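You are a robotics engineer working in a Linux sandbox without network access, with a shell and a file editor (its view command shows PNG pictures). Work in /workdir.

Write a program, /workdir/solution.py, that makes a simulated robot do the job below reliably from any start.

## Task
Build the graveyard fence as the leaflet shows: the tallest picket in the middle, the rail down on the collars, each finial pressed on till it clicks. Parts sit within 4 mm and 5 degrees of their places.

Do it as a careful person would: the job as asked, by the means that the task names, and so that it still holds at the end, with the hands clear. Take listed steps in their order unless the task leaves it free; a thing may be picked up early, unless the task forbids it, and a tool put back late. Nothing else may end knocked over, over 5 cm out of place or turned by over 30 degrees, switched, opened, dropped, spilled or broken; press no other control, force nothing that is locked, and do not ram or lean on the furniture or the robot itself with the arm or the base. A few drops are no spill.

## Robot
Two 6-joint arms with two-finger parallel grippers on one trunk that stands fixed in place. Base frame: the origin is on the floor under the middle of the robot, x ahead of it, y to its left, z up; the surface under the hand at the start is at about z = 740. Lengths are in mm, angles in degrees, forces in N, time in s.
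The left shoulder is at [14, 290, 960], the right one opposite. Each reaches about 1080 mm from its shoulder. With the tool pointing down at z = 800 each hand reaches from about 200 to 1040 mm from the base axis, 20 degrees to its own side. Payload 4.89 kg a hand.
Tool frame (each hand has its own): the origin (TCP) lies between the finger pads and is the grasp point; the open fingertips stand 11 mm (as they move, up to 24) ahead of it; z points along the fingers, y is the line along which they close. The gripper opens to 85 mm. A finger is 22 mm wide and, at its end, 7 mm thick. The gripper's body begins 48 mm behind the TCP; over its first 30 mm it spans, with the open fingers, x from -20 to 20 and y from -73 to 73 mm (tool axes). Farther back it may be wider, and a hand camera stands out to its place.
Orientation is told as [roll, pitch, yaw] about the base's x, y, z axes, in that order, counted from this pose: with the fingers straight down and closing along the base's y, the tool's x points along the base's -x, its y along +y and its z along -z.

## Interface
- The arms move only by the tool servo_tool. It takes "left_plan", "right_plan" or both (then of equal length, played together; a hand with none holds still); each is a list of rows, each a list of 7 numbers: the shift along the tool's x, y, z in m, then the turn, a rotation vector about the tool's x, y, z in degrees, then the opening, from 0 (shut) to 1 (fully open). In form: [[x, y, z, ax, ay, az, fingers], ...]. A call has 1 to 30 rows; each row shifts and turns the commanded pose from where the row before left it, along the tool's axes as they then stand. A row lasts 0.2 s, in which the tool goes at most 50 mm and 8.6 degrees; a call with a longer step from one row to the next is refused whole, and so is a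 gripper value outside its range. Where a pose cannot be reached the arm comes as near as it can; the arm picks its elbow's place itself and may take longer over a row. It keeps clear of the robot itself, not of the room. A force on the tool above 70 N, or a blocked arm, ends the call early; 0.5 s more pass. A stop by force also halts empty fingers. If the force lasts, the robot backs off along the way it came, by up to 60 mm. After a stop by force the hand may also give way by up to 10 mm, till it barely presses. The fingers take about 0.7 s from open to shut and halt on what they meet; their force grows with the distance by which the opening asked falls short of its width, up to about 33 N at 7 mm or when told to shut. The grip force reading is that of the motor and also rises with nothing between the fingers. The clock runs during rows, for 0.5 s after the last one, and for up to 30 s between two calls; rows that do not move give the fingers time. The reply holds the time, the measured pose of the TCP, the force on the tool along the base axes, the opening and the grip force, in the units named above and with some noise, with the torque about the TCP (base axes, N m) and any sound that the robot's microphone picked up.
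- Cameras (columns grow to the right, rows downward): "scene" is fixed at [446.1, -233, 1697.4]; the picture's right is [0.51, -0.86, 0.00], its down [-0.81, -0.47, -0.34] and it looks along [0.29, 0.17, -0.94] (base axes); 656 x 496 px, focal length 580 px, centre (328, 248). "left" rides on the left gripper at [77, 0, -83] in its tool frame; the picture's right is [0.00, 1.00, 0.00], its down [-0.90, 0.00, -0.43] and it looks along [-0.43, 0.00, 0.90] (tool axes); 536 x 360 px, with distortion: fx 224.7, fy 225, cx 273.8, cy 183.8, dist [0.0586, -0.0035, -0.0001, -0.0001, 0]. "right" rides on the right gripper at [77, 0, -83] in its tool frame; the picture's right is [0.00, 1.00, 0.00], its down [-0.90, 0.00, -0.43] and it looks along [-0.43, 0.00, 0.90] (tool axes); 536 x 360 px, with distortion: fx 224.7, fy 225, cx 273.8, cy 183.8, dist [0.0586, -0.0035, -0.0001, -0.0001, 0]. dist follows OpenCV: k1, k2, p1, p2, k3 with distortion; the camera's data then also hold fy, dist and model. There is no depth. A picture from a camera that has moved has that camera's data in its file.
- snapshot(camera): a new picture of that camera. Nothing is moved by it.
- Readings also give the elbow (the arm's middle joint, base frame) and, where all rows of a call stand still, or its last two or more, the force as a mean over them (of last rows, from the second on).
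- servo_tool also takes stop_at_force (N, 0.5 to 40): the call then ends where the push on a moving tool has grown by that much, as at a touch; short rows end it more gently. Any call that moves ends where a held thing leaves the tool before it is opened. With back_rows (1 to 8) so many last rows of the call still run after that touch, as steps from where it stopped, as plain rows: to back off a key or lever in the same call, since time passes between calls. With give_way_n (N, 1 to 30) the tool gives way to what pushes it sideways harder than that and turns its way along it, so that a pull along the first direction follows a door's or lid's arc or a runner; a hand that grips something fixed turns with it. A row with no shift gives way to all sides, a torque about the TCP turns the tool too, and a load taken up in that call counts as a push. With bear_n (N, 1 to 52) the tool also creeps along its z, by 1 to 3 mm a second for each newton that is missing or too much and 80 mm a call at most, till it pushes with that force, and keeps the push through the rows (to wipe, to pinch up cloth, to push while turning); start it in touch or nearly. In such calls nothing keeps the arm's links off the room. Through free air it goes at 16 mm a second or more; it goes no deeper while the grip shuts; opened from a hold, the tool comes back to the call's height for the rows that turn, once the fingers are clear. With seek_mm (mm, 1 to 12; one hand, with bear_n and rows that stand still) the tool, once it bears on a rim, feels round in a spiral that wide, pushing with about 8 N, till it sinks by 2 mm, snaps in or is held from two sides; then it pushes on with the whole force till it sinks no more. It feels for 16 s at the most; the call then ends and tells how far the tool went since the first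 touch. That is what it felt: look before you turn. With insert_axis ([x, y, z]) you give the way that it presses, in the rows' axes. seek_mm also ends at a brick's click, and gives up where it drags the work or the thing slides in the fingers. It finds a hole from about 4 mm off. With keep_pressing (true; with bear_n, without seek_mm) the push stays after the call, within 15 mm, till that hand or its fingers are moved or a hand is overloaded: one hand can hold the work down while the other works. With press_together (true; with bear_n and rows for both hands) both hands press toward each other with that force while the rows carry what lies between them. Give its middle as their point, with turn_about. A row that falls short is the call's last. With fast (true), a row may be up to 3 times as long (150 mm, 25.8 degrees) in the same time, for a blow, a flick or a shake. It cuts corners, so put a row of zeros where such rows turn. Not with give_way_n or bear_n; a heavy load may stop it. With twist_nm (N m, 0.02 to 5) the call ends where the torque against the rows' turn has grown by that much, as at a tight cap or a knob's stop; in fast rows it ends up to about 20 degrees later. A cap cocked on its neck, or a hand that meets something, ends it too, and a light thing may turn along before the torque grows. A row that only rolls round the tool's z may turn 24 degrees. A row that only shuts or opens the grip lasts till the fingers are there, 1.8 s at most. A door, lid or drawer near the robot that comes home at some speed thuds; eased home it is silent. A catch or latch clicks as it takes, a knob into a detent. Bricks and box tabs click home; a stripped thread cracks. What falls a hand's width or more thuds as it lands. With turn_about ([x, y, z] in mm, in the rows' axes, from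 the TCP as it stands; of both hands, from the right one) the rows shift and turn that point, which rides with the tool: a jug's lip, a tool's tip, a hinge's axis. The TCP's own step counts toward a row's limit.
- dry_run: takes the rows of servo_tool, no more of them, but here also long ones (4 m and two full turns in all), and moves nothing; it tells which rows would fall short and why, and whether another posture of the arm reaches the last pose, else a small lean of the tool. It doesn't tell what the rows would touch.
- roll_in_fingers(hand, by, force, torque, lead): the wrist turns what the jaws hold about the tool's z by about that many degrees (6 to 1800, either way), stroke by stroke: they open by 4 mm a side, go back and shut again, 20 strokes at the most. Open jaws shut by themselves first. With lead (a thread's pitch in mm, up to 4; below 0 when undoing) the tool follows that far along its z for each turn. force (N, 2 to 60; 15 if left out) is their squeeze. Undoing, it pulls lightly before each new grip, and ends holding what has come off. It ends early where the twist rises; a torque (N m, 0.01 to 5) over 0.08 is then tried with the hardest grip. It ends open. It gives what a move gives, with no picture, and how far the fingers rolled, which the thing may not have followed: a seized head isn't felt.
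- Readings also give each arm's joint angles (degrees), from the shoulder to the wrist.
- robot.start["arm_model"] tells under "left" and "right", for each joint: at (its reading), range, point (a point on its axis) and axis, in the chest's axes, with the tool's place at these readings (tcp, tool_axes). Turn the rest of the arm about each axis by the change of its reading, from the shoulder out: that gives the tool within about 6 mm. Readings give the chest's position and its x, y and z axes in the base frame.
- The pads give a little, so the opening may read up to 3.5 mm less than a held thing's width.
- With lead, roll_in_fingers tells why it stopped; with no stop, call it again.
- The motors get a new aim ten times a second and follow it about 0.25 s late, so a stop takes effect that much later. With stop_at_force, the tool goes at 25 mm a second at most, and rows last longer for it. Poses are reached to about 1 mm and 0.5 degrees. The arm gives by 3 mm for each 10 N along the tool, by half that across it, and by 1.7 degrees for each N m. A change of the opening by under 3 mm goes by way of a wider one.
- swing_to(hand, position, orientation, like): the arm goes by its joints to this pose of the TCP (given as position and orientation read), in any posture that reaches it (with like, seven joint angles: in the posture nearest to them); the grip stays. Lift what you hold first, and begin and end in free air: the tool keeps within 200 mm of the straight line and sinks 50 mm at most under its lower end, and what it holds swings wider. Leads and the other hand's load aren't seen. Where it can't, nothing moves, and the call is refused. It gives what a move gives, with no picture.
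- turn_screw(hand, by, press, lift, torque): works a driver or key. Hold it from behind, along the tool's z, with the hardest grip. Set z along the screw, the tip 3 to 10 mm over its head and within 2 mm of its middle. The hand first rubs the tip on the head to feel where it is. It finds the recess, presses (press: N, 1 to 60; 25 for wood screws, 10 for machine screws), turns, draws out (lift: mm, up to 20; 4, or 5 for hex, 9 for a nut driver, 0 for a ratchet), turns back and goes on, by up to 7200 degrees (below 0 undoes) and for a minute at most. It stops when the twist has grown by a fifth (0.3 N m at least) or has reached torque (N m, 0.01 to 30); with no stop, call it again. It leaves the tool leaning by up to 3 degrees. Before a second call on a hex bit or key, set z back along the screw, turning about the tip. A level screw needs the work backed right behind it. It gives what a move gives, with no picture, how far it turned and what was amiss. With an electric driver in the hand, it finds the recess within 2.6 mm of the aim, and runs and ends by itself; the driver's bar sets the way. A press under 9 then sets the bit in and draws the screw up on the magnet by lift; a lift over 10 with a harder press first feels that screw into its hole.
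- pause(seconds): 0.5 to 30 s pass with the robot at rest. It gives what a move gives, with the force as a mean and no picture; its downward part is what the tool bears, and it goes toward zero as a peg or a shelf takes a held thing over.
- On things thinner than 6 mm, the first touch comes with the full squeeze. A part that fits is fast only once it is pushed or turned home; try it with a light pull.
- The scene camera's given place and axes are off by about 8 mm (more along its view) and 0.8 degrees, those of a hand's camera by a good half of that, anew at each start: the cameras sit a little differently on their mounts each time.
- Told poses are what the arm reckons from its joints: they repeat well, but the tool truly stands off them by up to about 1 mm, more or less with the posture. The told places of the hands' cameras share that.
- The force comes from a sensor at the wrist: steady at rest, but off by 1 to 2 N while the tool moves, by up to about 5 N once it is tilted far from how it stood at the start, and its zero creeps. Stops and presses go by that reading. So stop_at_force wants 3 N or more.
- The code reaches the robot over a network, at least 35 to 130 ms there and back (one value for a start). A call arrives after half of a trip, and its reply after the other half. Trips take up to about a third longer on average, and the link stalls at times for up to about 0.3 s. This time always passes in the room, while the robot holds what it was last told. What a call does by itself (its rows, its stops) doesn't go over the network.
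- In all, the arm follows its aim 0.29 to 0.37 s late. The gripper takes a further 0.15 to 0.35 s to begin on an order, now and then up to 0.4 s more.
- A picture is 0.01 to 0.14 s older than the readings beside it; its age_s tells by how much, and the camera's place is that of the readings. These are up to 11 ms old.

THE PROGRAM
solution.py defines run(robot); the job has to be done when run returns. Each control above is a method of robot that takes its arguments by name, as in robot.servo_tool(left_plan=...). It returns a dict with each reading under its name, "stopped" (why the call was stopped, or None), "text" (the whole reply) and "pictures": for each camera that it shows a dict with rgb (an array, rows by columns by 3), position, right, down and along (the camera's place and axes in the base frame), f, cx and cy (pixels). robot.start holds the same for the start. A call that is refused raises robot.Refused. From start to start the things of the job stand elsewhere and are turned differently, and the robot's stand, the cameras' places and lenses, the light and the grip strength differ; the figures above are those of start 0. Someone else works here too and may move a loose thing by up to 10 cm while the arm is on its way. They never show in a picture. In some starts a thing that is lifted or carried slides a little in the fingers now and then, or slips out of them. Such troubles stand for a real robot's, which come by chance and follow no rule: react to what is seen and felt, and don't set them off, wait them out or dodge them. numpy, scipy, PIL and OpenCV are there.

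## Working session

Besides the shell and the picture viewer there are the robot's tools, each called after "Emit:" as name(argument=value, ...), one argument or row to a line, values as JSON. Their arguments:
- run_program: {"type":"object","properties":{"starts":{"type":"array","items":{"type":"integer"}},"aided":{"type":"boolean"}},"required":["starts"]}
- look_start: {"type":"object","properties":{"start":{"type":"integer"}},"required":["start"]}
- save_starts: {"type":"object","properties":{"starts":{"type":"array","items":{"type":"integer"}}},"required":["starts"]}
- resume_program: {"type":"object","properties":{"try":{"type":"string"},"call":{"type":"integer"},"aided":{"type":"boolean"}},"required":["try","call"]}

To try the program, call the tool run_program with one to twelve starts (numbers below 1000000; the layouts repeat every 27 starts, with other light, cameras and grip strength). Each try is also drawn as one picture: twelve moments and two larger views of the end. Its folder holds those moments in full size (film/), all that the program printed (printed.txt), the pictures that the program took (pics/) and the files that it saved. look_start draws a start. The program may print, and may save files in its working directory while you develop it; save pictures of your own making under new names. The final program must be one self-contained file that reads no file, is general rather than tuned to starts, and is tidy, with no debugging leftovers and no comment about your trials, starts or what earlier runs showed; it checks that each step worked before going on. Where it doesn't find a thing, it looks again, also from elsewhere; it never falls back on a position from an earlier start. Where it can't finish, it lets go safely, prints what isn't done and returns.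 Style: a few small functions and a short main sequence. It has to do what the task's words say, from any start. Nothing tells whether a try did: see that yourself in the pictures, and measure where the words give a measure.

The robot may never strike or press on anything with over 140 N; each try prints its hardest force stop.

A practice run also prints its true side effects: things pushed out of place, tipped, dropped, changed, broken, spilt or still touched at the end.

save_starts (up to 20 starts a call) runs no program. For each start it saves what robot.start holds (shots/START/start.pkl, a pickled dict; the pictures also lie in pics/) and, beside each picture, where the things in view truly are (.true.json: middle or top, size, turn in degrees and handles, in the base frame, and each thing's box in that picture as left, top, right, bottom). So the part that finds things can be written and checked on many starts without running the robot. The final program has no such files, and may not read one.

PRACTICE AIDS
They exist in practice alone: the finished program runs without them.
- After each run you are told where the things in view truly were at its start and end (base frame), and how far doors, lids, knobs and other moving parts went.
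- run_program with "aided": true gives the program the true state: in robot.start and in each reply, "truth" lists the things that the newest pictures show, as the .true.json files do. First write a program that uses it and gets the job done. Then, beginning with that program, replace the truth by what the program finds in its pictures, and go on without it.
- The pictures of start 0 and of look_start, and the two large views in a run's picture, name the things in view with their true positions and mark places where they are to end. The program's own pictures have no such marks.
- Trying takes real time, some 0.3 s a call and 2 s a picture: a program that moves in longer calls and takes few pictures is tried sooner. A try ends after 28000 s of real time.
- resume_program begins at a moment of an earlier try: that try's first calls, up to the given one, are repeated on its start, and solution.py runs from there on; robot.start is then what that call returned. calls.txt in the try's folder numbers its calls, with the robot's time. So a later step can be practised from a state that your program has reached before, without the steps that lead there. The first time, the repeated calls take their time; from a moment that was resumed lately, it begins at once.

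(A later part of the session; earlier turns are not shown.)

```bash
cd /workdir; cat src/h_act.py
```

```text
# ---------------------------------------------------------------- handling

HANDY_SPOT = (560, -80)


def confirm(bench, part, views):
    """Measures a loose part anew from close by."""
    before, tilt = part.middle, 0 if part.upright else 2
    for chosen in views[-1:], views:
        counts = fit(part, chosen, (4, 4, 1, tilt, tilt, 3), bench.others(part))
        if not (convincing(counts) and shows_colours(part, views)) or length_of(part.middle - before) > 8:
            raise Setback(f"the {part.name} is no longer where it was")


def confirm_picket(bench, part, views):
    """Makes sure that no other picket, nor this one turned round, fits the views clearly better."""
    rivals = rival_pickets(part, [name for name, _ in bench.missing], views, bench.others(part))
    if min(cost for cost, _ in rivals.values()) < rivals[part.name, 0][0] - 20:
        raise Setback(f"the {part.name} does not look as it did")


def check_hold(bench, arm, view):
    """Measures how the load sits in the fingers now, since it may have slid."""
    load = view.load[0]
    counts = fit(load, [view], (3, 0.7, 3, 2, 3, 2), bench.others(), view.tool @ shift(z=15),
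                 reaches=(20, 12, 6, 3, 2, 2))
    if not convincing(counts):
        raise Setback(f"the {load.name} does not sit in the fingers as it should")
    arm.hold = inverse(view.tool) @ load.pose


def close_on(bench, arm, part, grasp, views):
    """Slides the open fingers over a part and shuts them. If they land on wood, they stay just above it."""
    if arm.follow(part.pose @ grasp, step=5, stop_at_force=6):
        short = apart(arm.pose, part.pose @ grasp)[0]
        if short > 7:
            raise Setback(f"the fingers met something at the {part.name}")
        grasp = grasp @ shift(z=-short - 1)
    confirm(bench, part, [*views, arm.look()])
    arm.settle(part.pose @ grasp)
    arm.load, arm.hold = part, inverse(grasp)
    arm.grip(0)
    if not arm.holding:
        raise Setback(f"the fingers missed the {part.name}")


def take(bench, plan):
    """Goes to a part, makes sure that it is still there, and grips it."""
    arm, part, grasp = plan.arm, plan.part, plan.grasp
    part.pose, arm.held_width = plan.start, grasp.width
    arm.failed_grasps.append(part.pose @ grasp.pose)
    arm.grip(grasp.width + PLAY)
    bench.travel(arm, grasp.approach(part.pose)[2])
    views = [arm.look()]
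    confirm(bench, part, views)
    if part.kind == "picket":
        confirm_picket(bench, part, views)
    bench.loose.remove(part)
    arm.follow(grasp.approach(part.pose)[1], step=20)
    try:
        close_on(bench, arm, part, grasp.pose, views)
    except Setback:
        release(arm)
        raise
    arm.failed_grasps.pop()


def release(arm):
    arm.load = None
    arm.grip(arm.held_width + PLAY)
    arm.follow(arm.pose @ shift(z=-STANDOFF), step=20)


def set_down(bench, arm, pose):
    """Lowers the load at a place till it is borne, and lets go."""
    part, tool = arm.load, pose @ inverse(arm.hold)
    bench.travel(arm, raised(tool, 25))
    if not arm.follow(raised(tool, -20), step=4, stop_at_force=4):
        raise Setback(f"nothing bears the {part.name} there")
    part.pose = arm.pose @ arm.hold
    release(arm)
    bench.loose.append(part)


def resting_places(bench, part, plans):
    """Poses in which a part could be left, clear of all else: where its like has been, or on bare wood."""
    spots, obstacles = KDTree(bench.free_spots), bench.obstacles(part, *bench.rack)
    from_all, from_sill = (40, 110) if part.kind == "finial" else (8, 20)

    def clear(pose):
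        moved = Part(part.name, pose)
        return (obstacles.query(moved.skin[::5])[0].min() > from_all
                and bench.sill.distance(moved.skin).min() > from_sill
                and all(plan.room(moved) > 20 for plan in plans))

    yield from filter(clear, (old.pose for old in bench.vacated if old.name == part.name))
    nearby = sorted(bench.free_spots, key=lambda spot: np.hypot(*(spot - HANDY_SPOT)))[:500]
    lying = [turn("z", yaw) @ rest for rest in RESTS[part.name][-1:] for yaw in (0, -90, 90)]
    as_it_is = [turn("z", yaw) @ part.pose for yaw in (0, -45, 45)]
    for rest in RESTS[part.name][:-1] + lying + as_it_is:
        skin = Part(part.name, rest).skin
        centred, chosen = shift(*-skin[:, :2].mean(axis=0), BOARD_Z - skin[:, 2].min()), []
        for spot in nearby:
            if (len(chosen) < 2 and all(np.hypot(*(spot - other)) > 60 for other in chosen)
                    and spots.query(carry(centred, skin[::5])[:, :2] + spot)[0].max() < 35
                    and clear(shift(*spot) @ centred @ rest)):
                chosen.append(spot)
                yield shift(*spot) @ centred @ rest


def set_aside(bench, part, place=None, plans=()):
    """Moves a part out of the way of some plans, or to where it can be taken for its place from.

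    Tells whether that could be done."""
    for goal in resting_places(bench, part, plans):
        plan = plan_move(bench, [part], goal, fetching=True)
        if plan.arm and (place is None or plan_move(bench, [Part(part.name, goal)], place, [part]).cost < 6):
            take(bench, plan)
            plan.arm.follow(raised(plan.arm.pose, LIFT), step=12)
            set_down(bench, plan.arm, plan.goal)
            return True
    return False


def perched(part, place):
    """Whether a loose part already sits over its place in the fence."""
    return np.hypot(*(part.pose - place)[:2, 3]) < 6 and abs(part.pose[2, 2]) > 0.95


def choose_plan(bench, name, place):
    """A plan to bring a part to its place. What stands in the way, or lies badly, is first moved."""
    for moves_left in 3, 2, 1, 0:
        parts = [part for part in bench.loose if part.name == name]
        if not parts:
            raise Setback(f"no {name} is in sight")
        parts = [part for part in parts if perched(part, place)] or parts
        finials = [part for part in bench.loose if part.name == "finial"]
        plan = plan_move(bench, parts, place)
        free = plan_move(bench, parts, place, finials) if moves_left and plan.cost > 4 else plan
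        if free.cost + 3.5 < plan.cost:
            hindrance = min((part for part in finials if part is not free.part), key=free.room)
            if set_aside(bench, hindrance, plans=[free]):
                continue
        if plan.arm:
            return plan
        if not (moves_left and any(set_aside(bench, part, place) for part in parts)):
            raise Setback(f"the {name} cannot be brought to its place")


def lower(arm, seated):
    """Lowers the load towards the tool pose at which it is seated; tells whether it went home."""
    def short():
        return arm.pose[2, 3] - seated[2, 3]

    arm.heard = ""
    arm.follow(raised(seated, -4), step=5, stop_at_force=12)
    if arm.load.kind == "finial" and "snap" not in arm.heard and short() < SOCKET_DEPTH - 6:
        arm.follow(raised(seated, -8), step=3, stop_at_force=25)
    return "snap" in arm.heard or -6 < short() < 3


def install(bench, step, arm, goal):
    """Brings the load home into its place; the goal is given in the sill's frame."""
    part, entry = arm.load, ENTRY[arm.load.kind]
    views, lean = [], np.zeros(2)

    def tool(height, offset=(0, 0)):
        return shift(*(lean + offset), height) @ bench.sill.pose @ goal @ inverse(arm.hold)

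    def measure():
        views.append(arm.look())
        check_hold(bench, arm, views[-1])
        if not bench.track_sill(views) and part.kind != "finial":
            raise Setback("the sill is no longer where it was")
        if wrist_room(arm, tool(0), bench.obstacles()) < 4:
            raise Setback(f"the {part.name} has slid too far in the fingers")

    bench.travel(arm, tool(entry + 15, (-50, 0)))
    measure()
    for offset in (0, 0), (0, 0), (-2, 0), (2, 0), (0, -2), (0, 2):
        arm.follow(tool(entry + (30 if part.kind == "finial" else 10)), step=15)
        measure()
        if part.kind == "finial":
            lean[:] = bench.lean(views[-1:], step[1])
        arm.follow(tool(entry + 3, offset), step=15)
        arm.settle(tool(entry + 3, offset))
        if lower(arm, tool(0, offset)):
            if np.hypot(*(lean + offset)) > 1:
                arm.follow(shift(*-(lean + offset)) @ arm.pose)
            return
        arm.follow(tool(entry + 5, offset), step=10)
    raise Setback(f"the {part.name} does not go home")


def build(bench, step):
    """Does one step of the leaflet and checks it. A part that is halfway home is finished there."""
    place = bench.sill.pose @ seat(*step)
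    plan = choose_plan(bench, step[0], place)
    arm, part, goal = plan.arm, plan.part, inverse(bench.sill.pose) @ plan.goal
    take(bench, plan)
    above = part.pose[2, 3] - place[2, 3]
    if not perched(part, place):
        bench.vacated.append(Part(part.name, part.pose))
        arm.follow(raised(arm.pose, LIFT), step=12)
        install(bench, step, arm, goal)
    elif part.kind != "finial" or not lower(arm, raised(arm.pose, -above)):
        arm.follow(raised(arm.pose, ENTRY[part.kind] + 20 - above), step=8)
        install(bench, step, arm, goal)
    release(arm)
    if part.kind == "finial":
        bench.built[step] = Part(part.name, bench.sill.pose @ seat(*step))
    bench.inspect([arm.look()], step)
    if step not in bench.built:
        raise Setback(f"the {part.name} does not sit right")


def clear_around_sill(bench):
    """Fetches finials that the fence would put out of reach."""
    for part in [part for part in bench.loose if part.name == "finial"]:
        along, across, height = carry(inverse(bench.sill.pose), part.middle)
        shut_in = across * bench.sill.pose[0, 1] > (-70 if part.upright else -110)
        if shut_in and abs(along) < SILL[0] / 2 + 70 and height < 2 * SILL[2]:
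            set_aside(bench, part)


def empty_hands(bench):
    """Puts what a hand still holds back where it came from."""
    for arm in bench.arms:
        if arm.holding:
            set_down(bench, arm, arm.load.pose)
        elif arm.load:
            release(arm)


def stand_back(bench):
    """Takes the hands well clear and looks the whole fence over."""
    bench.review([bench.look_at(bench.above(("rail", 0)), 260, 50)])
    if bench.missing:
        raise Setback("the fence does not stand as it was built")


def take_stock(bench):
    """Surveys the table, and does so again while a part is unaccounted for."""
    for _ in range(3):
        bench.survey()
        if len(bench.loose) >= len(bench.missing):
            return


def assemble(bench):
    """Takes stock, then does the steps that are still missing, in their order."""
    empty_hands(bench)
    take_stock(bench)
    clear_around_sill(bench)
    for step in bench.missing:
        build(bench, step)
    stand_back(bench)


def withdraw(bench):
    empty_hands(bench)
    for arm in bench.arms:
        bench.park(arm)


def persist(job, bench, attempts):
    for _ in range(attempts):
        try:
            return job(bench)
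        except Setback as setback:
            print("Setback:", setback)


def run(robot):
    bench = Bench(robot)
    persist(assemble, bench, ATTEMPTS)
    if bench.missing:
        persist(withdraw, bench, 3)
        print("Not done:", ", ".join(f"{name} at hole {hole + 3}" for name, hole in bench.missing))
    else:
        print("The fence is built.")
```

```bash
cd /workdir; cat src/b_arm.py src/g_bench.py
```

```text
# ---------------------------------------------------------------- arms

def hand_boxes(width):
    """Convex blocks that enclose the fingers and the palm at an opening, in the tool frame."""
    half = width / 2
    tip = np.sqrt(57.0 ** 2 - (half - 5) ** 2) - 32.5
    finger = [box((-11, 11), (half, half + 7), (tip - 7, tip)),
              box((-11, 11), (half, half + 14), (tip - 42, tip - 7)),
              np.vstack([box((-14, 14), (half + 1, half + 27), (tip - 46,)),
                         box((-14, 14), (half + 1, half + 14), (tip - 40,)),
                         box((-20, 20), (8, 68), (-78, -62))])]
    return finger + [block * (1, -1, 1) for block in finger] + [box((-20, 20), (-30, 30), (-78, -48))]


@lru_cache
def hand_blocks(width):
    """The whole hand, with its camera and the last wrist link."""
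    rest = [box((61, 96), (-14, 14), (-113, -78)), box((38, 61), (-6, 6), (-122, -98)),
            box((-56, -32), (-16, 16), (-120, -78)), lathe((-290, 42), (-78, 42), sides=12)]
    return [Block(None, corners) for corners in hand_boxes(width) + rest]


class Arm:
    """One arm with its gripper and hand camera.

    A posture is (swing of the arm's plane, the wrist's distance and height in that plane,
    the three wrist angles)."""

    def __init__(self, robot, side):
        self.robot, self.side, self.reply = robot, side, robot.start
        model = robot.start["arm_model"][side]
        point, axis, tcp = (np.array(model[key]) for key in ("point", "axis", "tcp"))
        self.base = point[0] + robot.start["chest position"]
        self.span = length_of(np.cross(point[[3, 4]] - point[[1, 3]], axis[1])).sum()
        self.offset = (tcp - point[0]) @ axis[1]
        self.wrist_link = abs((point[6] - point[5]) @ axis[5])
        self.hand_length = (tcp - point[5]) @ model["tool_axes"][2]
        picture = robot.start["pictures"][side]
        camera = shift(*picture["position"])
        camera[:3, :3] = np.transpose([picture["right"], picture["down"], picture["along"]])
        self.mount = self.told_mount = inverse(self.pose) @ camera
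        self.wood = wood_tone(picture["rgb"])
        self.aim, self.opening = self.pose, FULL_OPENING
        self.calibrated = False
        self.load = self.hold = self.held_width = None
        self.heard, self.failed_grasps = "", []

    def reading(self, name):
        return self.reply[f"{self.side}_{name}"]

    @property
    def pose(self):
        return shift(*self.reading("position")) @ turn("xyz", *self.reading("orientation")) @ POINT_DOWN

    @property
    def holding(self):
        return self.load is not None and abs(self.reading("grip_width") / self.held_width - 1) < 0.22

    def posture(self, pose):
        wrist = pose[:3, 3] - self.hand_length * pose[:3, 2] - self.base
        out = np.sqrt(max(wrist[0] ** 2 + wrist[1] ** 2 - self.offset ** 2, 1.0))
        swing = heading(wrist) - np.degrees(np.arctan2(self.offset, out))
        rest = (turn("z", -swing) @ pose @ POINT_DOWN)[:3, :3]
        pitch = np.arctan2(rest[0, 2], rest[2, 2])
        roll, spin = -np.arcsin(np.clip(rest[1, 2], -1, 1)), np.arctan2(rest[1, 0], rest[1, 1])
        place = out - self.wrist_link * np.cos(pitch), wrist[2] + self.wrist_link * np.sin(pitch)
        return np.r_[swing, place, np.degrees([pitch, roll, spin])]

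    def joints(self, posture):
        """Frames of the wrist's first joint, of the wrist's middle and of the tool."""
        swing, out, height, pitch, roll, spin = posture
        first = shift(*self.base) @ turn("z", swing) @ shift(out, self.offset, height) @ turn("y", pitch)
        middle = first @ shift(x=self.wrist_link) @ turn("XZ", roll, spin)
        return first, middle, middle @ shift(z=-self.hand_length) @ POINT_DOWN

    def strain(self, *poses):
        """How awkward the worst of these poses is: 0 if easy, infinite if out of reach."""
        worst = 0.0
        for pose in poses:
            _, out, height, pitch, roll, spin = self.posture(pose)
            slack = self.span - np.hypot(out, height)
            if not 3 < slack < 560 or out < 80 or not -100 < pitch < 65 or abs(roll) > 60 or abs(spin) > 165:
                return np.inf
            twist = (roll / 60) ** 2 + (spin / 150) ** 2
            worst = max(worst, 2 * np.exp(-slack / 12) + twist + ((pose[1, 3] - self.base[1]) / 1200) ** 2)
        return worst

    def doubt(self, pose):
        """A cost for grasping at a pose close to one where that has failed."""
        return sum(4 * np.exp(-np.hypot(*np.divide(apart(pose, failed), (12, 25))) ** 2)
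                   for failed in self.failed_grasps)

    def sweep(self, start, end):
        """Poses along a straight line, with the wrist's joints turning evenly on the way."""
        first, last = self.posture(start), self.posture(end)
        count = int(max(apart(start, end)[0] / 39, np.abs(last - first)[3:].max() / 6)) + 2
        poses = [self.joints(posture)[2] for posture in np.linspace(first, last, count)]
        for pose, place in zip(poses, np.linspace(start[:3, 3], end[:3, 3], count)):
            pose[:3, 3] = place
        return poses

    def send(self, rows, **options):
        """Plays rows at the present opening; returns why the arm stopped, if it did."""
        rows = [[*map(float, row), self.opening / FULL_OPENING] for row in rows]
        try:
            self.reply = self.robot.servo_tool(**{self.side + "_plan": rows}, **options)
        except self.robot.Refused as refusal:
            raise Setback(str(refusal)) from refusal
        self.heard += self.reply.get("heard") or ""
        return self.reply["stopped"]

    def follow(self, *poses, step=40.0, **options):
        """Moves along straight lines through the poses; tells whether a touch ended the move.

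        Rows count from the arm's aim, which the measured pose only scatters around."""
        rows, stopped = [], None
        for start, end in zip((self.aim, *poses), poses):
            whole = gap(start, end)
            count = int(max(length_of(whole[:3]) / step, length_of(whole[3:]) / 8)) + 1
            for done in range(count):
                along = nudge(whole * done / count)[:3, :3].T @ whole[:3]
                rows.append(np.r_[along / 1000, whole[3:]] / count)
        rows.append(np.zeros(6))
        while rows and not stopped:
            stopped, rows = self.send(rows[:30], **options), rows[30:]
        miss = max(apart(poses[-1], self.pose))
        self.aim = self.pose if stopped or miss > 2 else poses[-1] @ nudge(0.4 * gap(poses[-1], self.pose))
        if stopped and "as was asked" not in stopped:
            raise Setback(stopped)
        return bool(stopped)

    def settle(self, pose):
        """Goes to a pose nearby and makes sure of having reached it."""
        for _ in range(3):
            if max(apart(self.pose, pose)) < 0.8:
                return
            self.follow(pose, step=15)
        if max(apart(self.pose, pose)) > 3:
            raise Setback(f"the {self.side} arm falls short")

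    def look(self):
        return View(self, self.robot.snapshot(camera=self.side)["pictures"][self.side])

    def grip(self, width):
        if width != self.opening:
            self.opening = width
            self.send([np.zeros(6)])


# ---------------------------------------------------------------- the bench

SURVEY_SPOTS = {"left": [(520, 230), (760, 200), (540, 0)],
                "right": [(760, -60), (760, -350), (520, -420), (500, -130)]}
SURVEY_HEIGHT = 1070.0


def seat(name, hole):
    """Where a part belongs, in the sill's frame."""
    height = {"rail": COLLAR_TOP, "finial": PICKET_LENGTH[PICKET_FOR_HOLE[hole]] - SOCKET_DEPTH}.get(name, 0)
    return shift(hole * PITCH, 0, SILL[2] - HOLE_DEPTH + height)


class Bench:
    """The arms, and all that is known about the table."""

    def __init__(self, robot):
        self.arms = [Arm(robot, side) for side in ("left", "right")]
        self.sill, self.built = None, {}
        self.loose, self.rack, self.vacated = [], [], []
        self.clutter = self.free_spots = np.zeros((1, 3))
        self.surveys = 0

    @property
    def fence(self):
        return [self.sill, *self.built.values()] if self.sill else []

    @property
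    def missing(self):
        return [step for step in STEPS if step not in self.built]

    def others(self, *parts):
        return [part for part in self.fence + self.loose if part not in parts]

    def obstacles(self, *but):
        parts = self.others(*but) + [part for part in self.rack if part not in but]
        return KDTree(np.vstack([self.clutter, *(part.skin for part in parts)]))

    def park(self, arm):
        spot = shift(420, np.sign(arm.base[1]) * 540, 1100) @ POINT_DOWN
        if apart(arm.pose, spot)[0] > 20:
            arm.follow(*route(arm, spot, self.obstacles()))

    def travel(self, arm, goal):
        """Takes one hand to a pose, with the other arm out of its way."""
        for other in self.arms:
            if other is not arm:
                self.park(other)
        arm.follow(*route(arm, goal, self.obstacles()))

    def photograph(self):
        """Pictures of the whole table, from somewhat different places each time."""
        offset = turn("z", 140 * self.surveys)[:2, 0] * 45 * (self.surveys > 0)
        self.surveys += 1
        views = []
        for arm in self.arms:
            for spot in SURVEY_SPOTS[arm.side]:
                lean = turn("y", -5 if spot[0] > 700 else 0)
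                self.travel(arm, shift(*(spot + offset), SURVEY_HEIGHT) @ lean @ POINT_DOWN)
                arm.grip(FULL_OPENING)
                views.append(arm.look())
        return views

    def viewpoint(self, arm, target, distance, spin, slope):
        """A free pose, close to the one asked for, from which the hand camera sees a point."""
        aim, obstacles = shift(*target) @ turn("z", heading(target - arm.base) * 0.8), self.obstacles()
        for extra in range(16):
            tool = (aim @ turn("y", -min(slope + 4 * extra, 68)) @ POINT_DOWN @ turn("z", spin)
                    @ shift(-35, 0, -distance - 8 * extra))
            if arm.strain(tool) < 1.2 and clearance(arm, tool, FULL_OPENING, obstacles, BOARD_Z) > 25:
                return tool
        raise Setback(f"the {arm.side} hand cannot get a view")

    def calibrate(self, arm):
        """Finds where the camera really sits on the hand, from views of the sill all round."""
        views = []
        for setting in (210, 0, 5), (160, -60, 20), (130, 0, 45), (160, 60, 20):
            self.travel(arm, self.viewpoint(arm, self.sill.middle, *setting))
            views.append(arm.look())
        arm.mount = arm.told_mount
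        self.move_fence(on_table(self.sill.pose))
        hits, misses = fit(self.sill, views, (10, 10, 0.4, 0.1, 0.1, 3),
                           mount_leeway=(5, 5, 8, 0.7, 0.7, 0.7), reaches=(24, 16, 10, 6, 3, 2, 2))
        if hits < 400 + 4 * misses:
            raise Setback(f"the {arm.side} camera's views of the sill disagree")
        arm.calibrated = True

    def move_fence(self, pose):
        for part in self.fence[::-1]:
            part.pose = pose @ inverse(self.sill.pose) @ part.pose

    def track_sill(self, views):
        """Brings the place of the fence up to date; tells whether the sill is still about there.

        Since its holes repeat, it must not fit better one hole further along."""
        rivals = [Part("sill", on_table(self.sill.pose) @ shift(along)) for along in (0, -PITCH, PITCH)]
        counts = [fit(rival, views, (2, 2, 0.7, 0.1, 0.1, 0.7), self.others(self.sill), reaches=(8, 4, 2, 2))
                  for rival in rivals]
        merits = [hits - misses for hits, misses in counts]
        if not convincing(counts[0]) or merits[0] < max(merits) - 10:
            return False
        self.move_fence(rivals[0].pose)
        return True

    def find_sill(self, views):
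        """Looks for the sill all over the table, and keeps its ends the way round they were."""
        for arm in reversed(self.arms):
            for sill in find_parts(["sill"], [view for view in views if view.arm is arm], ()):
                self.sill = self.sill or Part("sill", turn("z", 90))
                flip = 180 if sill.pose[:, 0] @ self.sill.pose[:, 0] < 0 else 0
                self.move_fence(on_table(sill.pose) @ turn("z", flip))
                self.track_sill(views)
                return
        if not (self.sill and self.track_sill(views)):
            raise Setback("the sill is not in sight")

    def inspect(self, views, step):
        """Notes whether the views show a step as done. A part that may not be home yet counts as loose."""
        place, was_built, rated = self.sill.pose @ seat(*step), self.built.get(step), []
        for height in [0] if was_built else np.arange(0, ENTRY[kind_of(step[0])] + 6, 12):
            part = Part(step[0], raised(place, height))
            hits, misses = fit(part, views, (1, 1, 4, 2, 2, 0.5), self.others(was_built), part.pose,
                               reaches=(6, 3, 2))
            rated.append((misses - hits, part))
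        doubt, part = min(rated, key=by_cost)
        if was_built:
            if doubt > 40:
                del self.built[step]
        elif doubt < -20:
            if part.name != "finial" and abs(part.skin[:, 2] - Part(part.name, place).skin[:, 2]).max() < 3:
                self.built[step] = Part(part.name, place)
            else:
                self.loose.append(part)

    def look_at(self, point, distance, slope, axis=None):
        """A view of a point by the nearer hand. An axis, if one is given, runs across the picture."""
        arm = min(self.arms, key=lambda arm: abs(point[1] - arm.base[1]))
        spin = 0 if axis is None else (heading(point - arm.base) - heading(axis)) % 180 - 90
        self.travel(arm, self.viewpoint(arm, point, distance, spin, slope))
        arm.grip(FULL_OPENING)
        return arm.look()

    def above(self, step):
        return carry(self.sill.pose @ seat(*step), 50 * UP)

    def review(self, views):
        """Checks what is built, and has a close look at the place that comes next."""
        for step in STEPS:
            if step not in self.built:
                views = [*views, self.look_at(self.above(step), 210, 30)]
            self.inspect(views, step)
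            if step not in self.built:
                return

    def lean(self, views, hole):
        """How far the top of a picket stands off its place, as it has some play in its hole."""
        name = PICKET_FOR_HOLE[hole]
        place, top = self.sill.pose @ seat(name, hole), PICKET_LENGTH[name] * UP
        post, others = Part(name, place), self.others(self.built[name, hole])
        if not convincing(fit(post, views, (0.5, 0.5, 0.3, 0.8, 0.8, 0), others, place)):
            raise Setback(f"the {name} no longer stands where it did")
        return (carry(post.pose, top) - carry(place, top))[:2]

    def tell_apart(self, pickets, names, views):
        """Settles which lying picket is which, and where its foot is, with a close look if there is room."""
        table = []
        for part in pickets:
            shown = views
            with suppress(Setback):
                shown = [*views, self.look_at(part.middle, 70, 0, axis=part.pose[:3, 2])]
            fit(part, shown, (3, 3, 3, 2, 2, 2), self.others(part))
            rivals = rival_pickets(part, names, shown, self.others(part))
            table.append([min(rivals[name, 0], rivals[name, 180], key=by_cost) for name in names])
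        for row, column in zip(*linear_sum_assignment([[cost for cost, _ in line] for line in table])):
            pickets[row].name, pickets[row].pose = names[column], table[row][column][1].pose

    def survey(self):
        """Looks for the sill, for every part and for whatever else is in the way."""
        views = self.photograph()
        self.loose = []
        self.find_sill(views)
        for arm in self.arms:
            if not arm.calibrated:
                self.clutter = find_clutter(views, self.fence)
                self.calibrate(arm)
        self.review(views)
        wanted = [name for name, _ in self.missing][len(self.loose):]
        searches = [(0, self.others())]
        if self.surveys > 1:
            searches += [(height, self.others(self.sill)) for height in (0, 30)]
        found = find_parts(wanted, views, self.others(), searches)
        self.loose += found
        self.clutter, self.free_spots = find_clutter(views, self.others()), find_free_spots(views)
        pickets = sorted((part for part in found if part.kind == "picket"), key=lambda part: part.middle[1])
        if pickets:
            self.tell_apart(pickets, [name for name in wanted if name in PICKET_LENGTH], views)
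        self.rack = self.rack or [Part("rack", likenesses(part, part.pose)[0][1]) for part in pickets
                                  if abs(part.middle[2] - RACK_Z) < 3]
```

```bash
cd /workdir; cat src/c_parts.py src/e_find.py; ls runs
```

```text
# ---------------------------------------------------------------- parts

class Block:
    """A convex piece of a body. Only those with a colour are looked for in pictures."""

    def __init__(self, colour, corners):
        self.colour, self.corners, self.solid = colour, corners, np.ptp(corners, axis=0).min() > 1
        self.planes = np.unique(ConvexHull(corners).equations.round(4), axis=0)

    def distance(self, points):
        """At least how far each point is from the block; negative inside it."""
        return (points @ self.planes[:, :3].T + self.planes[:, 3]).max(axis=1)

    @cached_property
    def skin(self):
        """Points all over the surface, about 5 mm apart."""
        spans = zip(self.corners.min(axis=0), self.corners.max(axis=0))
        grid = box(*(np.linspace(low, high, int((high - low) / 5) + 2) for low, high in spans))
        nearest = self.planes[(grid @ self.planes[:, :3].T + self.planes[:, 3]).argmax(axis=1), :3]
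        distance = self.distance(grid)
        return (grid - nearest * distance[:, None])[abs(distance) < 3]

    def entry(self, eye, rays):
        """At which multiple of its length each ray enters the block; infinite if it misses."""
        slope = rays @ self.planes[:, :3].T + 1e-12
        reach = -(self.planes @ np.r_[eye, 1]) / slope
        enter, leave = np.where(slope < 0, reach, 0).max(1), np.where(slope > 0, reach, np.inf).min(1)
        return np.where(enter < leave, enter, np.inf)


def bar(colour, size, bottom=0.0):
    length, width, height = size
    return Block(colour, box((-length / 2, length / 2), (-width / 2, width / 2), (bottom, height)))


def picket(length):
    return [Block("dark", lathe((-0.2, 6.7), (1.3, 7.9), (length - 4, 7.9), (length, 5.4))),
            Block("red", lathe((100.4, 8), (104.7, 11.6), (COLLAR_TOP, 11.6)))]


SHAPES = {
    "sill": [bar(None, (*SILL[:2], SILL[2] - 1.8)), bar("grey", SILL, bottom=SILL[2] - 0.1),
             *(Block("dark", lathe((38.4, 8), (38.5, 8)) + (hole * PITCH, 0, 0))
               for hole in PICKET_FOR_HOLE)],
    "rail": [bar("red", RAIL)],
    "finial": [Block("brass", lathe((0, 11.75), (20, 11.75))),
               Block("brass", lathe((16, 11.75), (17.5, 13.1), (19.5, 13.1), (22.5, 10.2), (24, 6))),
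               Block("brass", lathe((27, 5.5), (31.5, 10.5), (35, 11.5), (39, 9.5), (44, 5.4))),
               Block("brass", lathe((44, 5.4), (FINIAL_HEIGHT, 1.4)))],
    "rack": [Block(None, box((-3, 8), (-25, 25), (start, start + 10))) for start in (16, 128)],
    **{name: picket(length) for name, length in PICKET_LENGTH.items()}}

# The ways in which each part usually stands or lies on the table.
RESTS = {"sill": [shift(z=TABLE_Z)],
         "rail": [shift(z=BOARD_Z + 3)],
         "finial": [shift(z=BOARD_Z - 4), shift(z=BOARD_Z + 8) @ turn("y", 96)],
         **{name: [shift(z=BOARD_Z + 11) @ turn("y", 90)] for name in PICKET_LENGTH}}


def kind_of(name):
    return name.split()[-1]


@dataclass(eq=False)
class Part:
    """A part of the kit. Its origin is the middle of its foot, and z runs up from there."""
    name: str
    pose: np.ndarray

    @property
    def kind(self):
        return kind_of(self.name)

    @property
    def upright(self):
        return self.kind == "finial" and self.pose[2, 2] > 0.95

    @property
    def blocks(self):
        return SHAPES[self.name]

    @property
    def skin(self):
        return carry(self.pose, np.vstack([block.skin for block in self.blocks]))

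    @property
    def middle(self):
        return self.skin.mean(axis=0)

    def distance(self, points):
        local = carry(inverse(self.pose), np.atleast_2d(points))
        return np.min([block.distance(local) for block in self.blocks], axis=0)


# ---------------------------------------------------------------- finding

CELL = 3.0
GRID = np.stack(np.meshgrid(np.arange(300, 1200, CELL), np.arange(-750, 550, CELL), indexing="ij"), axis=-1)


def from_above(views, colour, height, hidden=()):
    """Each view's share of a colour on a level plane, and the weight that it deserves there."""
    plane, shares, weights = np.dstack([GRID, np.full(GRID.shape[:2], height)]), [], []
    for view in views:
        margin = view.margin
        for part in hidden:
            cv2.fillConvexPoly(margin, cv2.convexHull(view.project(part.skin).astype(np.int32)), 0)
        pixels = view.project(plane)
        shares.append(sample(view.shares[colour], pixels))
        weights.append((sample(cv2.erode(margin, np.ones((9, 9))), pixels) > 0)
                       / length_of((plane - view.tool[:3, 3]) / 300) ** 2)
    return np.array(shares), np.array(weights)


def mosaic(views, colour, height, hidden=()):
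    """A map of the table that shows where a colour is found at some height."""
    shares, weights = from_above(views, colour, height, hidden)
    return ((shares * weights).sum(axis=0) / (weights.sum(axis=0) + 1e-6)).astype(np.float32)


def sightings(name, rest, views, hidden=(), most=14):
    """Poses at which the views show something like a part that rests in a given way, best first."""
    blocks = [block for block in SHAPES[name] if block.colour]
    corners = carry(rest, np.vstack([block.corners for block in blocks]))
    middle = (corners.min(axis=0) + corners.max(axis=0)) / 2
    maps = {colour: mosaic(views, colour, middle[2], hidden) for colour in {block.colour for block in blocks}}
    length, width = np.ptp(corners[:, :2], axis=0)
    half = int(length / 2 / CELL) + 8
    angles = np.linspace(0, 360, int(length / 3) if length > 1.5 * width else 1, endpoint=False)
    poses, scores = [turn("z", angle) @ shift(*-middle[:2]) @ rest for angle in angles], []
    for pose in poses:
        stencil = np.zeros((2 * half + 1,) * 2, np.uint8)
        for block in blocks:
            outline = (carry(pose, block.corners)[:, 1::-1] / CELL + half).round().astype(np.int32)
            cv2.fillConvexPoly(stencil, cv2.convexHull(outline), list(maps).index(block.colour) + 1)
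        around = (cv2.dilate(stencil, np.ones((9, 9))) > 0) & (stencil == 0)
        scores.append(0)
        for number, (colour, image) in enumerate(maps.items(), 1):
            kernel = (stencil == number) / (stencil == number).sum() - around / around.sum()
            scores[-1] += cv2.filter2D(image, -1, kernel) * (1 if colour == blocks[0].colour else 0.4)
    scores = np.array(scores)
    peaks = np.argwhere((scores == maximum_filter(scores, (3, 7, 7), mode="wrap")) & (scores > 0.25))
    peaks = sorted(peaks, key=lambda peak: -scores[tuple(peak)])[:most]
    return [shift(*GRID[row, column]) @ poses[angle] for angle, row, column in peaks]


def shows_colours(part, views):
    """Whether each piece of a part has its proper colour in some view."""
    def share(block, view):
        inside = carry(part.pose, (block.corners + block.corners.mean(axis=0)) / 2)
        return sample(view.shares[block.colour], view.project(inside)[None]).mean()

    return all(max(share(block, view) for view in views) > 0.3 for block in part.blocks if block.colour)


def verify(part, views, known):
    """Fits a sighted part to the views and tells how well it is borne out: 0 if not."""
    hits, misses = fit(part, views, (8, 8, 8, 8, 8, 8), known, reaches=(8, 5, 3, 2))
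    if part.upright:
        floor = min((TABLE_Z, BOARD_Z, TABLE_Z + SILL[2]), key=lambda z: abs(z - part.pose[2, 3]))
        part.pose = shift(*part.middle[:2], floor)
    if hits > misses / 2:
        leeway = (3, 3, 0.5, 0, 0, 0) if part.upright else (3, 3, 3, 8, 8, 8)
        hits, misses = fit(part, views, leeway, known, reaches=(4, 3, 2))
    bottom = part.skin[:, 2].min()
    resting = TABLE_Z - 20 < bottom < BOARD_Z + 45
    if not (resting and convincing((hits, misses)) and shows_colours(part, views)):
        return 0
    part.pose = raised(part.pose, max(TABLE_Z - bottom, 0))
    return hits - misses


def find_parts(names, views, known, searches=((0, ()),)):
    """As many of the named parts as the views show, apart from those that are known.

    Each search has a height above the usual one and a list of parts to be masked out.
    One picket may still be taken for another."""
    rated = []
    for name, (height, hidden) in product(sorted(set(names)), searches):
        for rest in RESTS[name]:
            for pose in sightings(name, raised(rest, height), views, hidden):
                part = Part(name, pose)
                rated.append((-verify(part, views, known), part))
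    wanted, found = [kind_of(name) for name in names], []
    for doubt, part in sorted(rated, key=by_cost):
        if doubt < 0 and part.kind in wanted and all(other.distance(part.middle) > 9 for other in found):
            wanted.remove(part.kind)
            found.append(part)
    return found


def rival_pickets(part, names, views, others):
    """Each named picket, either way round, on the axis and collar of a given one, with how badly it fits.

    The views are matched one by one, since the cameras disagree nearly as much as the rivals do."""
    collar, rated = shift(z=COLLAR_TOP - 4), {}
    for name, flip in product(PICKET_LENGTH.keys() & names, (0, 180)):
        rivals = [Part(name, part.pose @ collar @ turn("y", flip) @ inverse(collar)) for _ in views]
        counts = [fit(rival, [view], (3, 3, 1, 0.3, 0.3, 1), others) for rival, view in zip(rivals, views)]
        rated[name, flip] = sum(misses - hits for hits, misses in counts), rivals[-1]
    return rated


def find_clutter(views, parts):
    """Points on all else that stands on the table. What is white is the leaflet, leaning back."""
    shares, weights = from_above(views, "wood", TABLE_Z, parts)
    bare = (shares * (weights > 0)).max(axis=0) > 0.5
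    covered = cv2.morphologyEx(np.uint8(weights.any(axis=0) & ~bare), cv2.MORPH_OPEN, np.ones((7, 7)))
    covered = cv2.morphologyEx(covered, cv2.MORPH_CLOSE, np.ones((23, 23))) > 0
    _, patches, sizes, _ = cv2.connectedComponentsWithStats(cv2.erode(np.uint8(bare), np.ones((5, 5))))
    table = np.zeros(bare.shape, np.uint8)
    wood = cv2.findNonZero(np.uint8(patches == 1 + sizes[1:, cv2.CC_STAT_AREA].argmax()))
    cv2.fillConvexPoly(table, cv2.convexHull(wood), 1)
    ahead = GRID[..., 0]
    covered &= ahead > np.where(table, ahead, np.inf).min(axis=0) + 20
    depth = ahead - np.maximum.accumulate(np.where(covered, 0, ahead), axis=0)
    white = cv2.dilate(cv2.blur(mosaic(views, "white", TABLE_Z, parts), (9, 9)), np.ones((15, 15))) > 0.3
    height = np.where(white, np.minimum(2.4 * depth, 275), 100)
    cells = np.dstack([GRID, height])[::3, ::3][covered[::3, ::3]]
    return np.vstack([cells * (1, 1, share) + TABLE_Z * UP for share in (0.5, 1)])


def find_free_spots(views):
    """Places where the table or the board is bare and level."""
    rough = (mosaic(views, "relief", BOARD_Z - 4) > 0.022) | (mosaic(views, "wood", BOARD_Z - 4) < 0.5)
    room = cv2.distanceTransform(np.uint8(~rough), cv2.DIST_L2, 3) * CELL
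    return GRID[::6, ::6][room[::6, ::6] > 25]


003_start0
004_start9
005_start9
006_start9
007_start1
007_start10
007_start12
007_start13
007_start15
007_start17
007_start18
007_start2
007_start21
007_start3
007_start5
007_start7
008_start9
009_start0
009_start1
009_start15
010_start27
010_start32
010_start42
010_start45
011_start56
011_start57
011_start58
011_start60
011_start61
011_start62
011_start64
011_start65
011_start66
011_start68
011_start70
011_start71
012_start28
012_start31
012_start33
012_start35
012_start38
012_start41
012_start43
012_start46
014_start31
015_start35
016_start41
017_start20
017_start22
017_start23
017_start24
017_start25
017_start26
017_start36
017_start40
017_start48
017_start55
017_start59
017_start73
021_start202
021_start213
021_start228
021_start240
021_start243
021_start249
021_start251
021_start252
021_start253
021_start59
022_start205
022_start210
022_start211
022_start231
022_start245
022_start247
023_start205
023_start207
023_start231
023_start233
024_start1000
024_start1001
024_start1002
024_start1003
024_start1004
024_start1005
024_start1006
024_start1007
024_start1008
024_start1009
025_start1010
025_start1011
025_start1012
025_start1013
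025_start1014
025_start1015
025_start1016
025_start1017
025_start1018
026_start1008
026_start1011
026_start1014
026_start1016
027_start1014
027_start1017
027_start1019
027_start247
027_start36
027_start59
028_start301
028_start305
028_start310
028_start316
028_start322
028_start326
029_start316
030_start1020
030_start1021
030_start1022
030_start1023
030_start1024
030_start1025
030_start1026
030_start1027
030_start1028
```

```bash
cd /workdir; cmp solution.py final_v2.py && echo same; cat src/*.py | cmp - solution.py && echo src_same; grep -n "open(\|pickle\|truth\|import " solution.py; cat src/d_see.py
```

```text
same
src_same
8:from contextlib import suppress
9:from dataclasses import dataclass
10:from functools import cached_property, lru_cache
11:from itertools import product
12:from operator import itemgetter
14:import cv2
15:import numpy as np
16:from scipy.ndimage import maximum_filter
17:from scipy.optimize import linear_sum_assignment
18:from scipy.spatial import ConvexHull, KDTree
19:from scipy.spatial.transform import Rotation
# ---------------------------------------------------------------- seeing

# The tones of each colour, less those of bare wood; then their spreads.
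PALETTE = {"wood": ((0.0, 0.0, 0.0), (0.38, 0.055, 0.06)),
           "grey": ((-0.48, -0.062, -0.135), (0.30, 0.05, 0.05)),
           "dark": ((-1.45, -0.05, -0.14), (0.45, 0.11, 0.12)),
           "white": ((0.10, -0.03, -0.14), (0.25, 0.05, 0.05)),
           "red": ((-0.70, 0.40, 0.09), (0.55, 0.12, 0.12)),
           "brass": ((-0.75, 0.21, 0.66), (0.55, 0.10, 0.21)),
           "other": ((-0.50, 0.0, 0.0), (4.0, 4.0, 4.0))}


def tones(rgb):
    """Log brightness, log red/green and log green/blue of each pixel."""
    red, green, blue = np.log(cv2.GaussianBlur(rgb.astype(np.float32), (0, 0), 0.7) + 3).transpose(2, 0, 1)
    return np.dstack([(red + green + blue) / 3, red - green, green - blue])


def wood_tone(rgb):
    """How a camera renders bare wood: the yellowest of the bright, pale tones in a view of the table."""
    tone = tones(rgb).reshape(-1, 3)
    tone = tone[tone[:, 0] > np.median(tone[:, 0])]
    tone = tone[(abs(tone - np.median(tone, axis=0)) < (1, 0.15, 0.35)).all(axis=1)]
    return np.median(tone[tone[:, 2] > np.percentile(tone[:, 2], 85) - 0.09], axis=0)


def colour_shares(rgb, wood):
    """For each colour of the kit and its surroundings, how well each pixel matches it (0 to 1)."""
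    tone = tones(rgb) - wood
    bare = (abs(tone) < (0.7, 0.05, 0.06)).all(axis=2)
    tone[..., 0] -= np.median(tone[bare, 0]) if bare.mean() > 0.08 else 0
    odds = {name: np.exp(-0.5 * (((tone - middle) / spread) ** 2).sum(axis=2))
            for name, (middle, spread) in PALETTE.items()}
    odds["other"] *= 0.001
    total = sum(odds.values())
    shares = {name: value / total for name, value in odds.items()}
    shares["grey"] += shares["white"] / 2
    shares["relief"] = np.hypot(*np.gradient(cv2.GaussianBlur(tone[..., 0], (0, 0), 1.5)))
    return {name: share.astype(np.float32) for name, share in shares.items()}


def sample(image, pixels):
    return cv2.remap(image, np.float32(pixels), None, cv2.INTER_LINEAR, borderMode=cv2.BORDER_REPLICATE)


def silhouette(corners, camera):
    """Points around a convex block as a camera sees it, points just after them, and outward directions."""
    local = carry(inverse(camera), corners)
    flat = local[:, :2] / np.maximum(local[:, 2:], 5)
    ring = cv2.convexHull(np.float32(flat), returnPoints=False)[:, 0]
    ring = corners[np.r_[ring, ring[0]]]
    run = np.r_[0, np.cumsum(length_of(np.diff(ring, axis=0)))]
    marks = np.arange(1, run[-1], 5 if len(corners) == 8 else 2)
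    points, ahead = (np.transpose([np.interp(marks + on, run, axis) for axis in ring.T]) for on in (0, 0.01))
    outward = unit(np.cross(ahead - points, points - camera[:3, 3]))
    return points, ahead, outward * np.sign((outward * (points - corners.mean(0))).sum(1))[:, None]


class View:
    """A picture from a hand camera, with the pose that the hand had."""

    def __init__(self, arm, picture):
        self.arm, self.tool, self.lens = arm, arm.pose, picture
        self.rgb = picture["rgb"].astype(np.float32)
        self.shares = colour_shares(self.rgb, arm.wood)
        self.load = [Part(arm.load.name, self.tool @ arm.hold)] if arm.load else []
        self.hand = [carry(self.tool, corners) for corners in hand_boxes(arm.reading("grip_width"))]

    @property
    def camera(self):
        return self.tool @ self.arm.mount

    @property
    def margin(self):
        """Each pixel's distance from the fingers or the picture's border."""
        clear = np.pad(np.ones(np.subtract(self.rgb.shape[:2], 2), np.uint8), 1)
        for corners in self.hand:
            cv2.fillConvexPoly(clear, cv2.convexHull(self.project(corners).astype(np.int32)), 0)
        return cv2.distanceTransform(clear, cv2.DIST_L2, 3)

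    def project(self, points):
        """Pixels of points; those beside or behind the camera land far outside the picture."""
        local = carry(inverse(self.camera), points)
        flat = np.clip(local[..., :2] / np.maximum(local[..., 2:], 1), -2.5, 2.5)
        square = (flat ** 2).sum(-1, keepdims=True)
        lens = self.lens
        bent = flat * (1 + lens["dist"][0] * square + lens["dist"][1] * square ** 2)
        return bent * (lens["f"], lens["fy"]) + (lens["cx"], lens["cy"])

    def unhidden(self, points, beside, own, bodies):
        """Which points of a block's silhouette are neither covered nor set against their own colour."""
        eye, keep = self.camera[:3, 3], np.ones(len(points), bool)
        for body in bodies:
            back = inverse(body.pose)
            origin = carry(back, eye)
            for block in body.blocks:
                if block.solid and keep.any() and (body, block) != own:
                    alike = block.colour == own[1].colour
                    entry = block.entry(origin, carry(back, (beside if alike else points)[keep]) - origin)
                    keep[keep] = entry > (1e9 if alike else 0.99)
        return keep

    def outline(self, part, others):
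        """For each coloured block of a part: visible outline points, their pixels, normals and colour."""
        margin, rims = self.margin, []
        for block in (block for block in part.blocks if block.colour):
            points, ahead, outward = silhouette(carry(part.pose, block.corners), self.camera)
            pixels = self.project(points)
            normals = unit(self.project(ahead) - pixels)[:, ::-1] * (1, -1)
            normals *= np.sign((normals * (self.project(points + 0.1 * outward) - pixels)).sum(1))[:, None]
            beside = points + outward * length_of(points - self.camera[:3, 3])[:, None] * 2.5 / self.lens["f"]
            keep = sample(margin, pixels[None])[0] > 4
            keep[keep] = self.unhidden(points[keep], beside[keep], (part, block), {part, *others, *self.load})
            if keep.any():
                rims.append((points[keep], pixels[keep], normals[keep], block.colour))
        return rims

    def edges(self, pixels, normals, colour, reach):
        """How far out along each normal the colour really ends; NaN where it does not.

        Sharp steps count, while the slow ramps of shadows hardly do."""
        def at(profile, out):
            return np.roll(profile, round(-2 * out), axis=1)[:, 6:-6]

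        steps = np.arange(-reach - 3.5, reach + 3.6, 0.5)
        lines = pixels[:, None] + steps[:, None] * normals[:, None]
        side = normals[:, None, ::-1] * (0.7, -0.7)
        rgb, share = ((sample(image, lines + side) + sample(image, lines - side)) / 2
                      for image in (self.rgb, self.shares[colour]))
        slope = length_of(at(rgb, 1) - at(rgb, -1) - (at(rgb, 3) - at(rgb, -3)) / 4)
        inside, outside = ((at(share, 1.5 * way) + at(share, 2.5 * way)) / 2 for way in (-1, 1))
        ends = inside * (1 - (0.97 if colour in ("red", "brass") else 0.7) * outside)
        merit = np.minimum(ends, 0.6) * slope * np.exp(-0.5 * (steps[6:-6] / reach) ** 2)
        merit = merit[:, 1:-1] * (slope[:, 1:-1] >= np.maximum(slope[:, :-2], slope[:, 2:]))
        rows, best = np.arange(len(pixels)), merit.argmax(1)
        before, top, after = (slope[rows, best + k] for k in range(3))
        fine = np.clip(0.25 * (after - before) / (2 * top - before - after + 1e-6), -0.5, 0.5)
        return np.where(merit[rows, best] > 1, steps[7 + best] + fine, np.nan)


def improve(guess, misfit, reach):
    """One least-squares step that discounts outliers and keeps the guess near zero."""
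    errors, ones = misfit(guess), np.eye(len(guess))
    seen = np.isfinite(errors)
    slopes = np.transpose([misfit(guess + 0.01 * one) - errors for one in ones])[seen] / 0.01
    change = np.zeros(len(guess))
    for width in np.geomspace(reach, reach / 4, 5):
        weighted = slopes.T / (1 + ((errors[seen] + slopes @ change) / width) ** 2)
        change = -np.linalg.solve(weighted @ slopes + ones, weighted @ errors[seen] + guess)
    return guess + change


def fit(part, views, leeway, others=(), frame=None, mount_leeway=np.zeros(6), reaches=(10, 6, 3, 2)):
    """Moves a part till its outline lies on the edges in the views.

    The leeway is how far it may be off, along and about the axes of a frame. With mount leeway
    the camera's place on the hand is corrected too. Returns the numbers of outline points that
    then lie on an edge and that do not."""
    frame = shift(*part.middle) if frame is None else frame
    arm, first, mount = views[0].arm, inverse(frame) @ part.pose, views[0].arm.mount
    scale = np.diag(np.r_[leeway, mount_leeway, 0.3])
    scale = scale[:, scale.any(axis=0)]
    guess, found = np.zeros(scale.shape[1]), np.zeros(0)

    def misfit(guess):
        step = scale @ guess
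        part.pose, arm.mount = frame @ nudge(step[:6]) @ first, mount @ nudge(step[6:12])
        return np.concatenate([((view.project(carry(part.pose, points)) - targets) * normals).sum(1)
                               for view, points, targets, normals in matches]) + step[12]

    for reach in reaches:
        matches = []
        for view in views:
            for points, pixels, normals, colour in view.outline(part, others):
                targets = pixels + normals * view.edges(pixels, normals, colour, reach)[:, None]
                matches.append((view, carry(inverse(part.pose), points), targets, normals))
        if not matches:
            return 0, 0
        guess = improve(guess, misfit, reach)
        found = abs(misfit(guess)) < 1.2
    return found.sum(), (~found).sum()


def convincing(counts):
    hits, misses = counts
    return hits > 20 + misses
```

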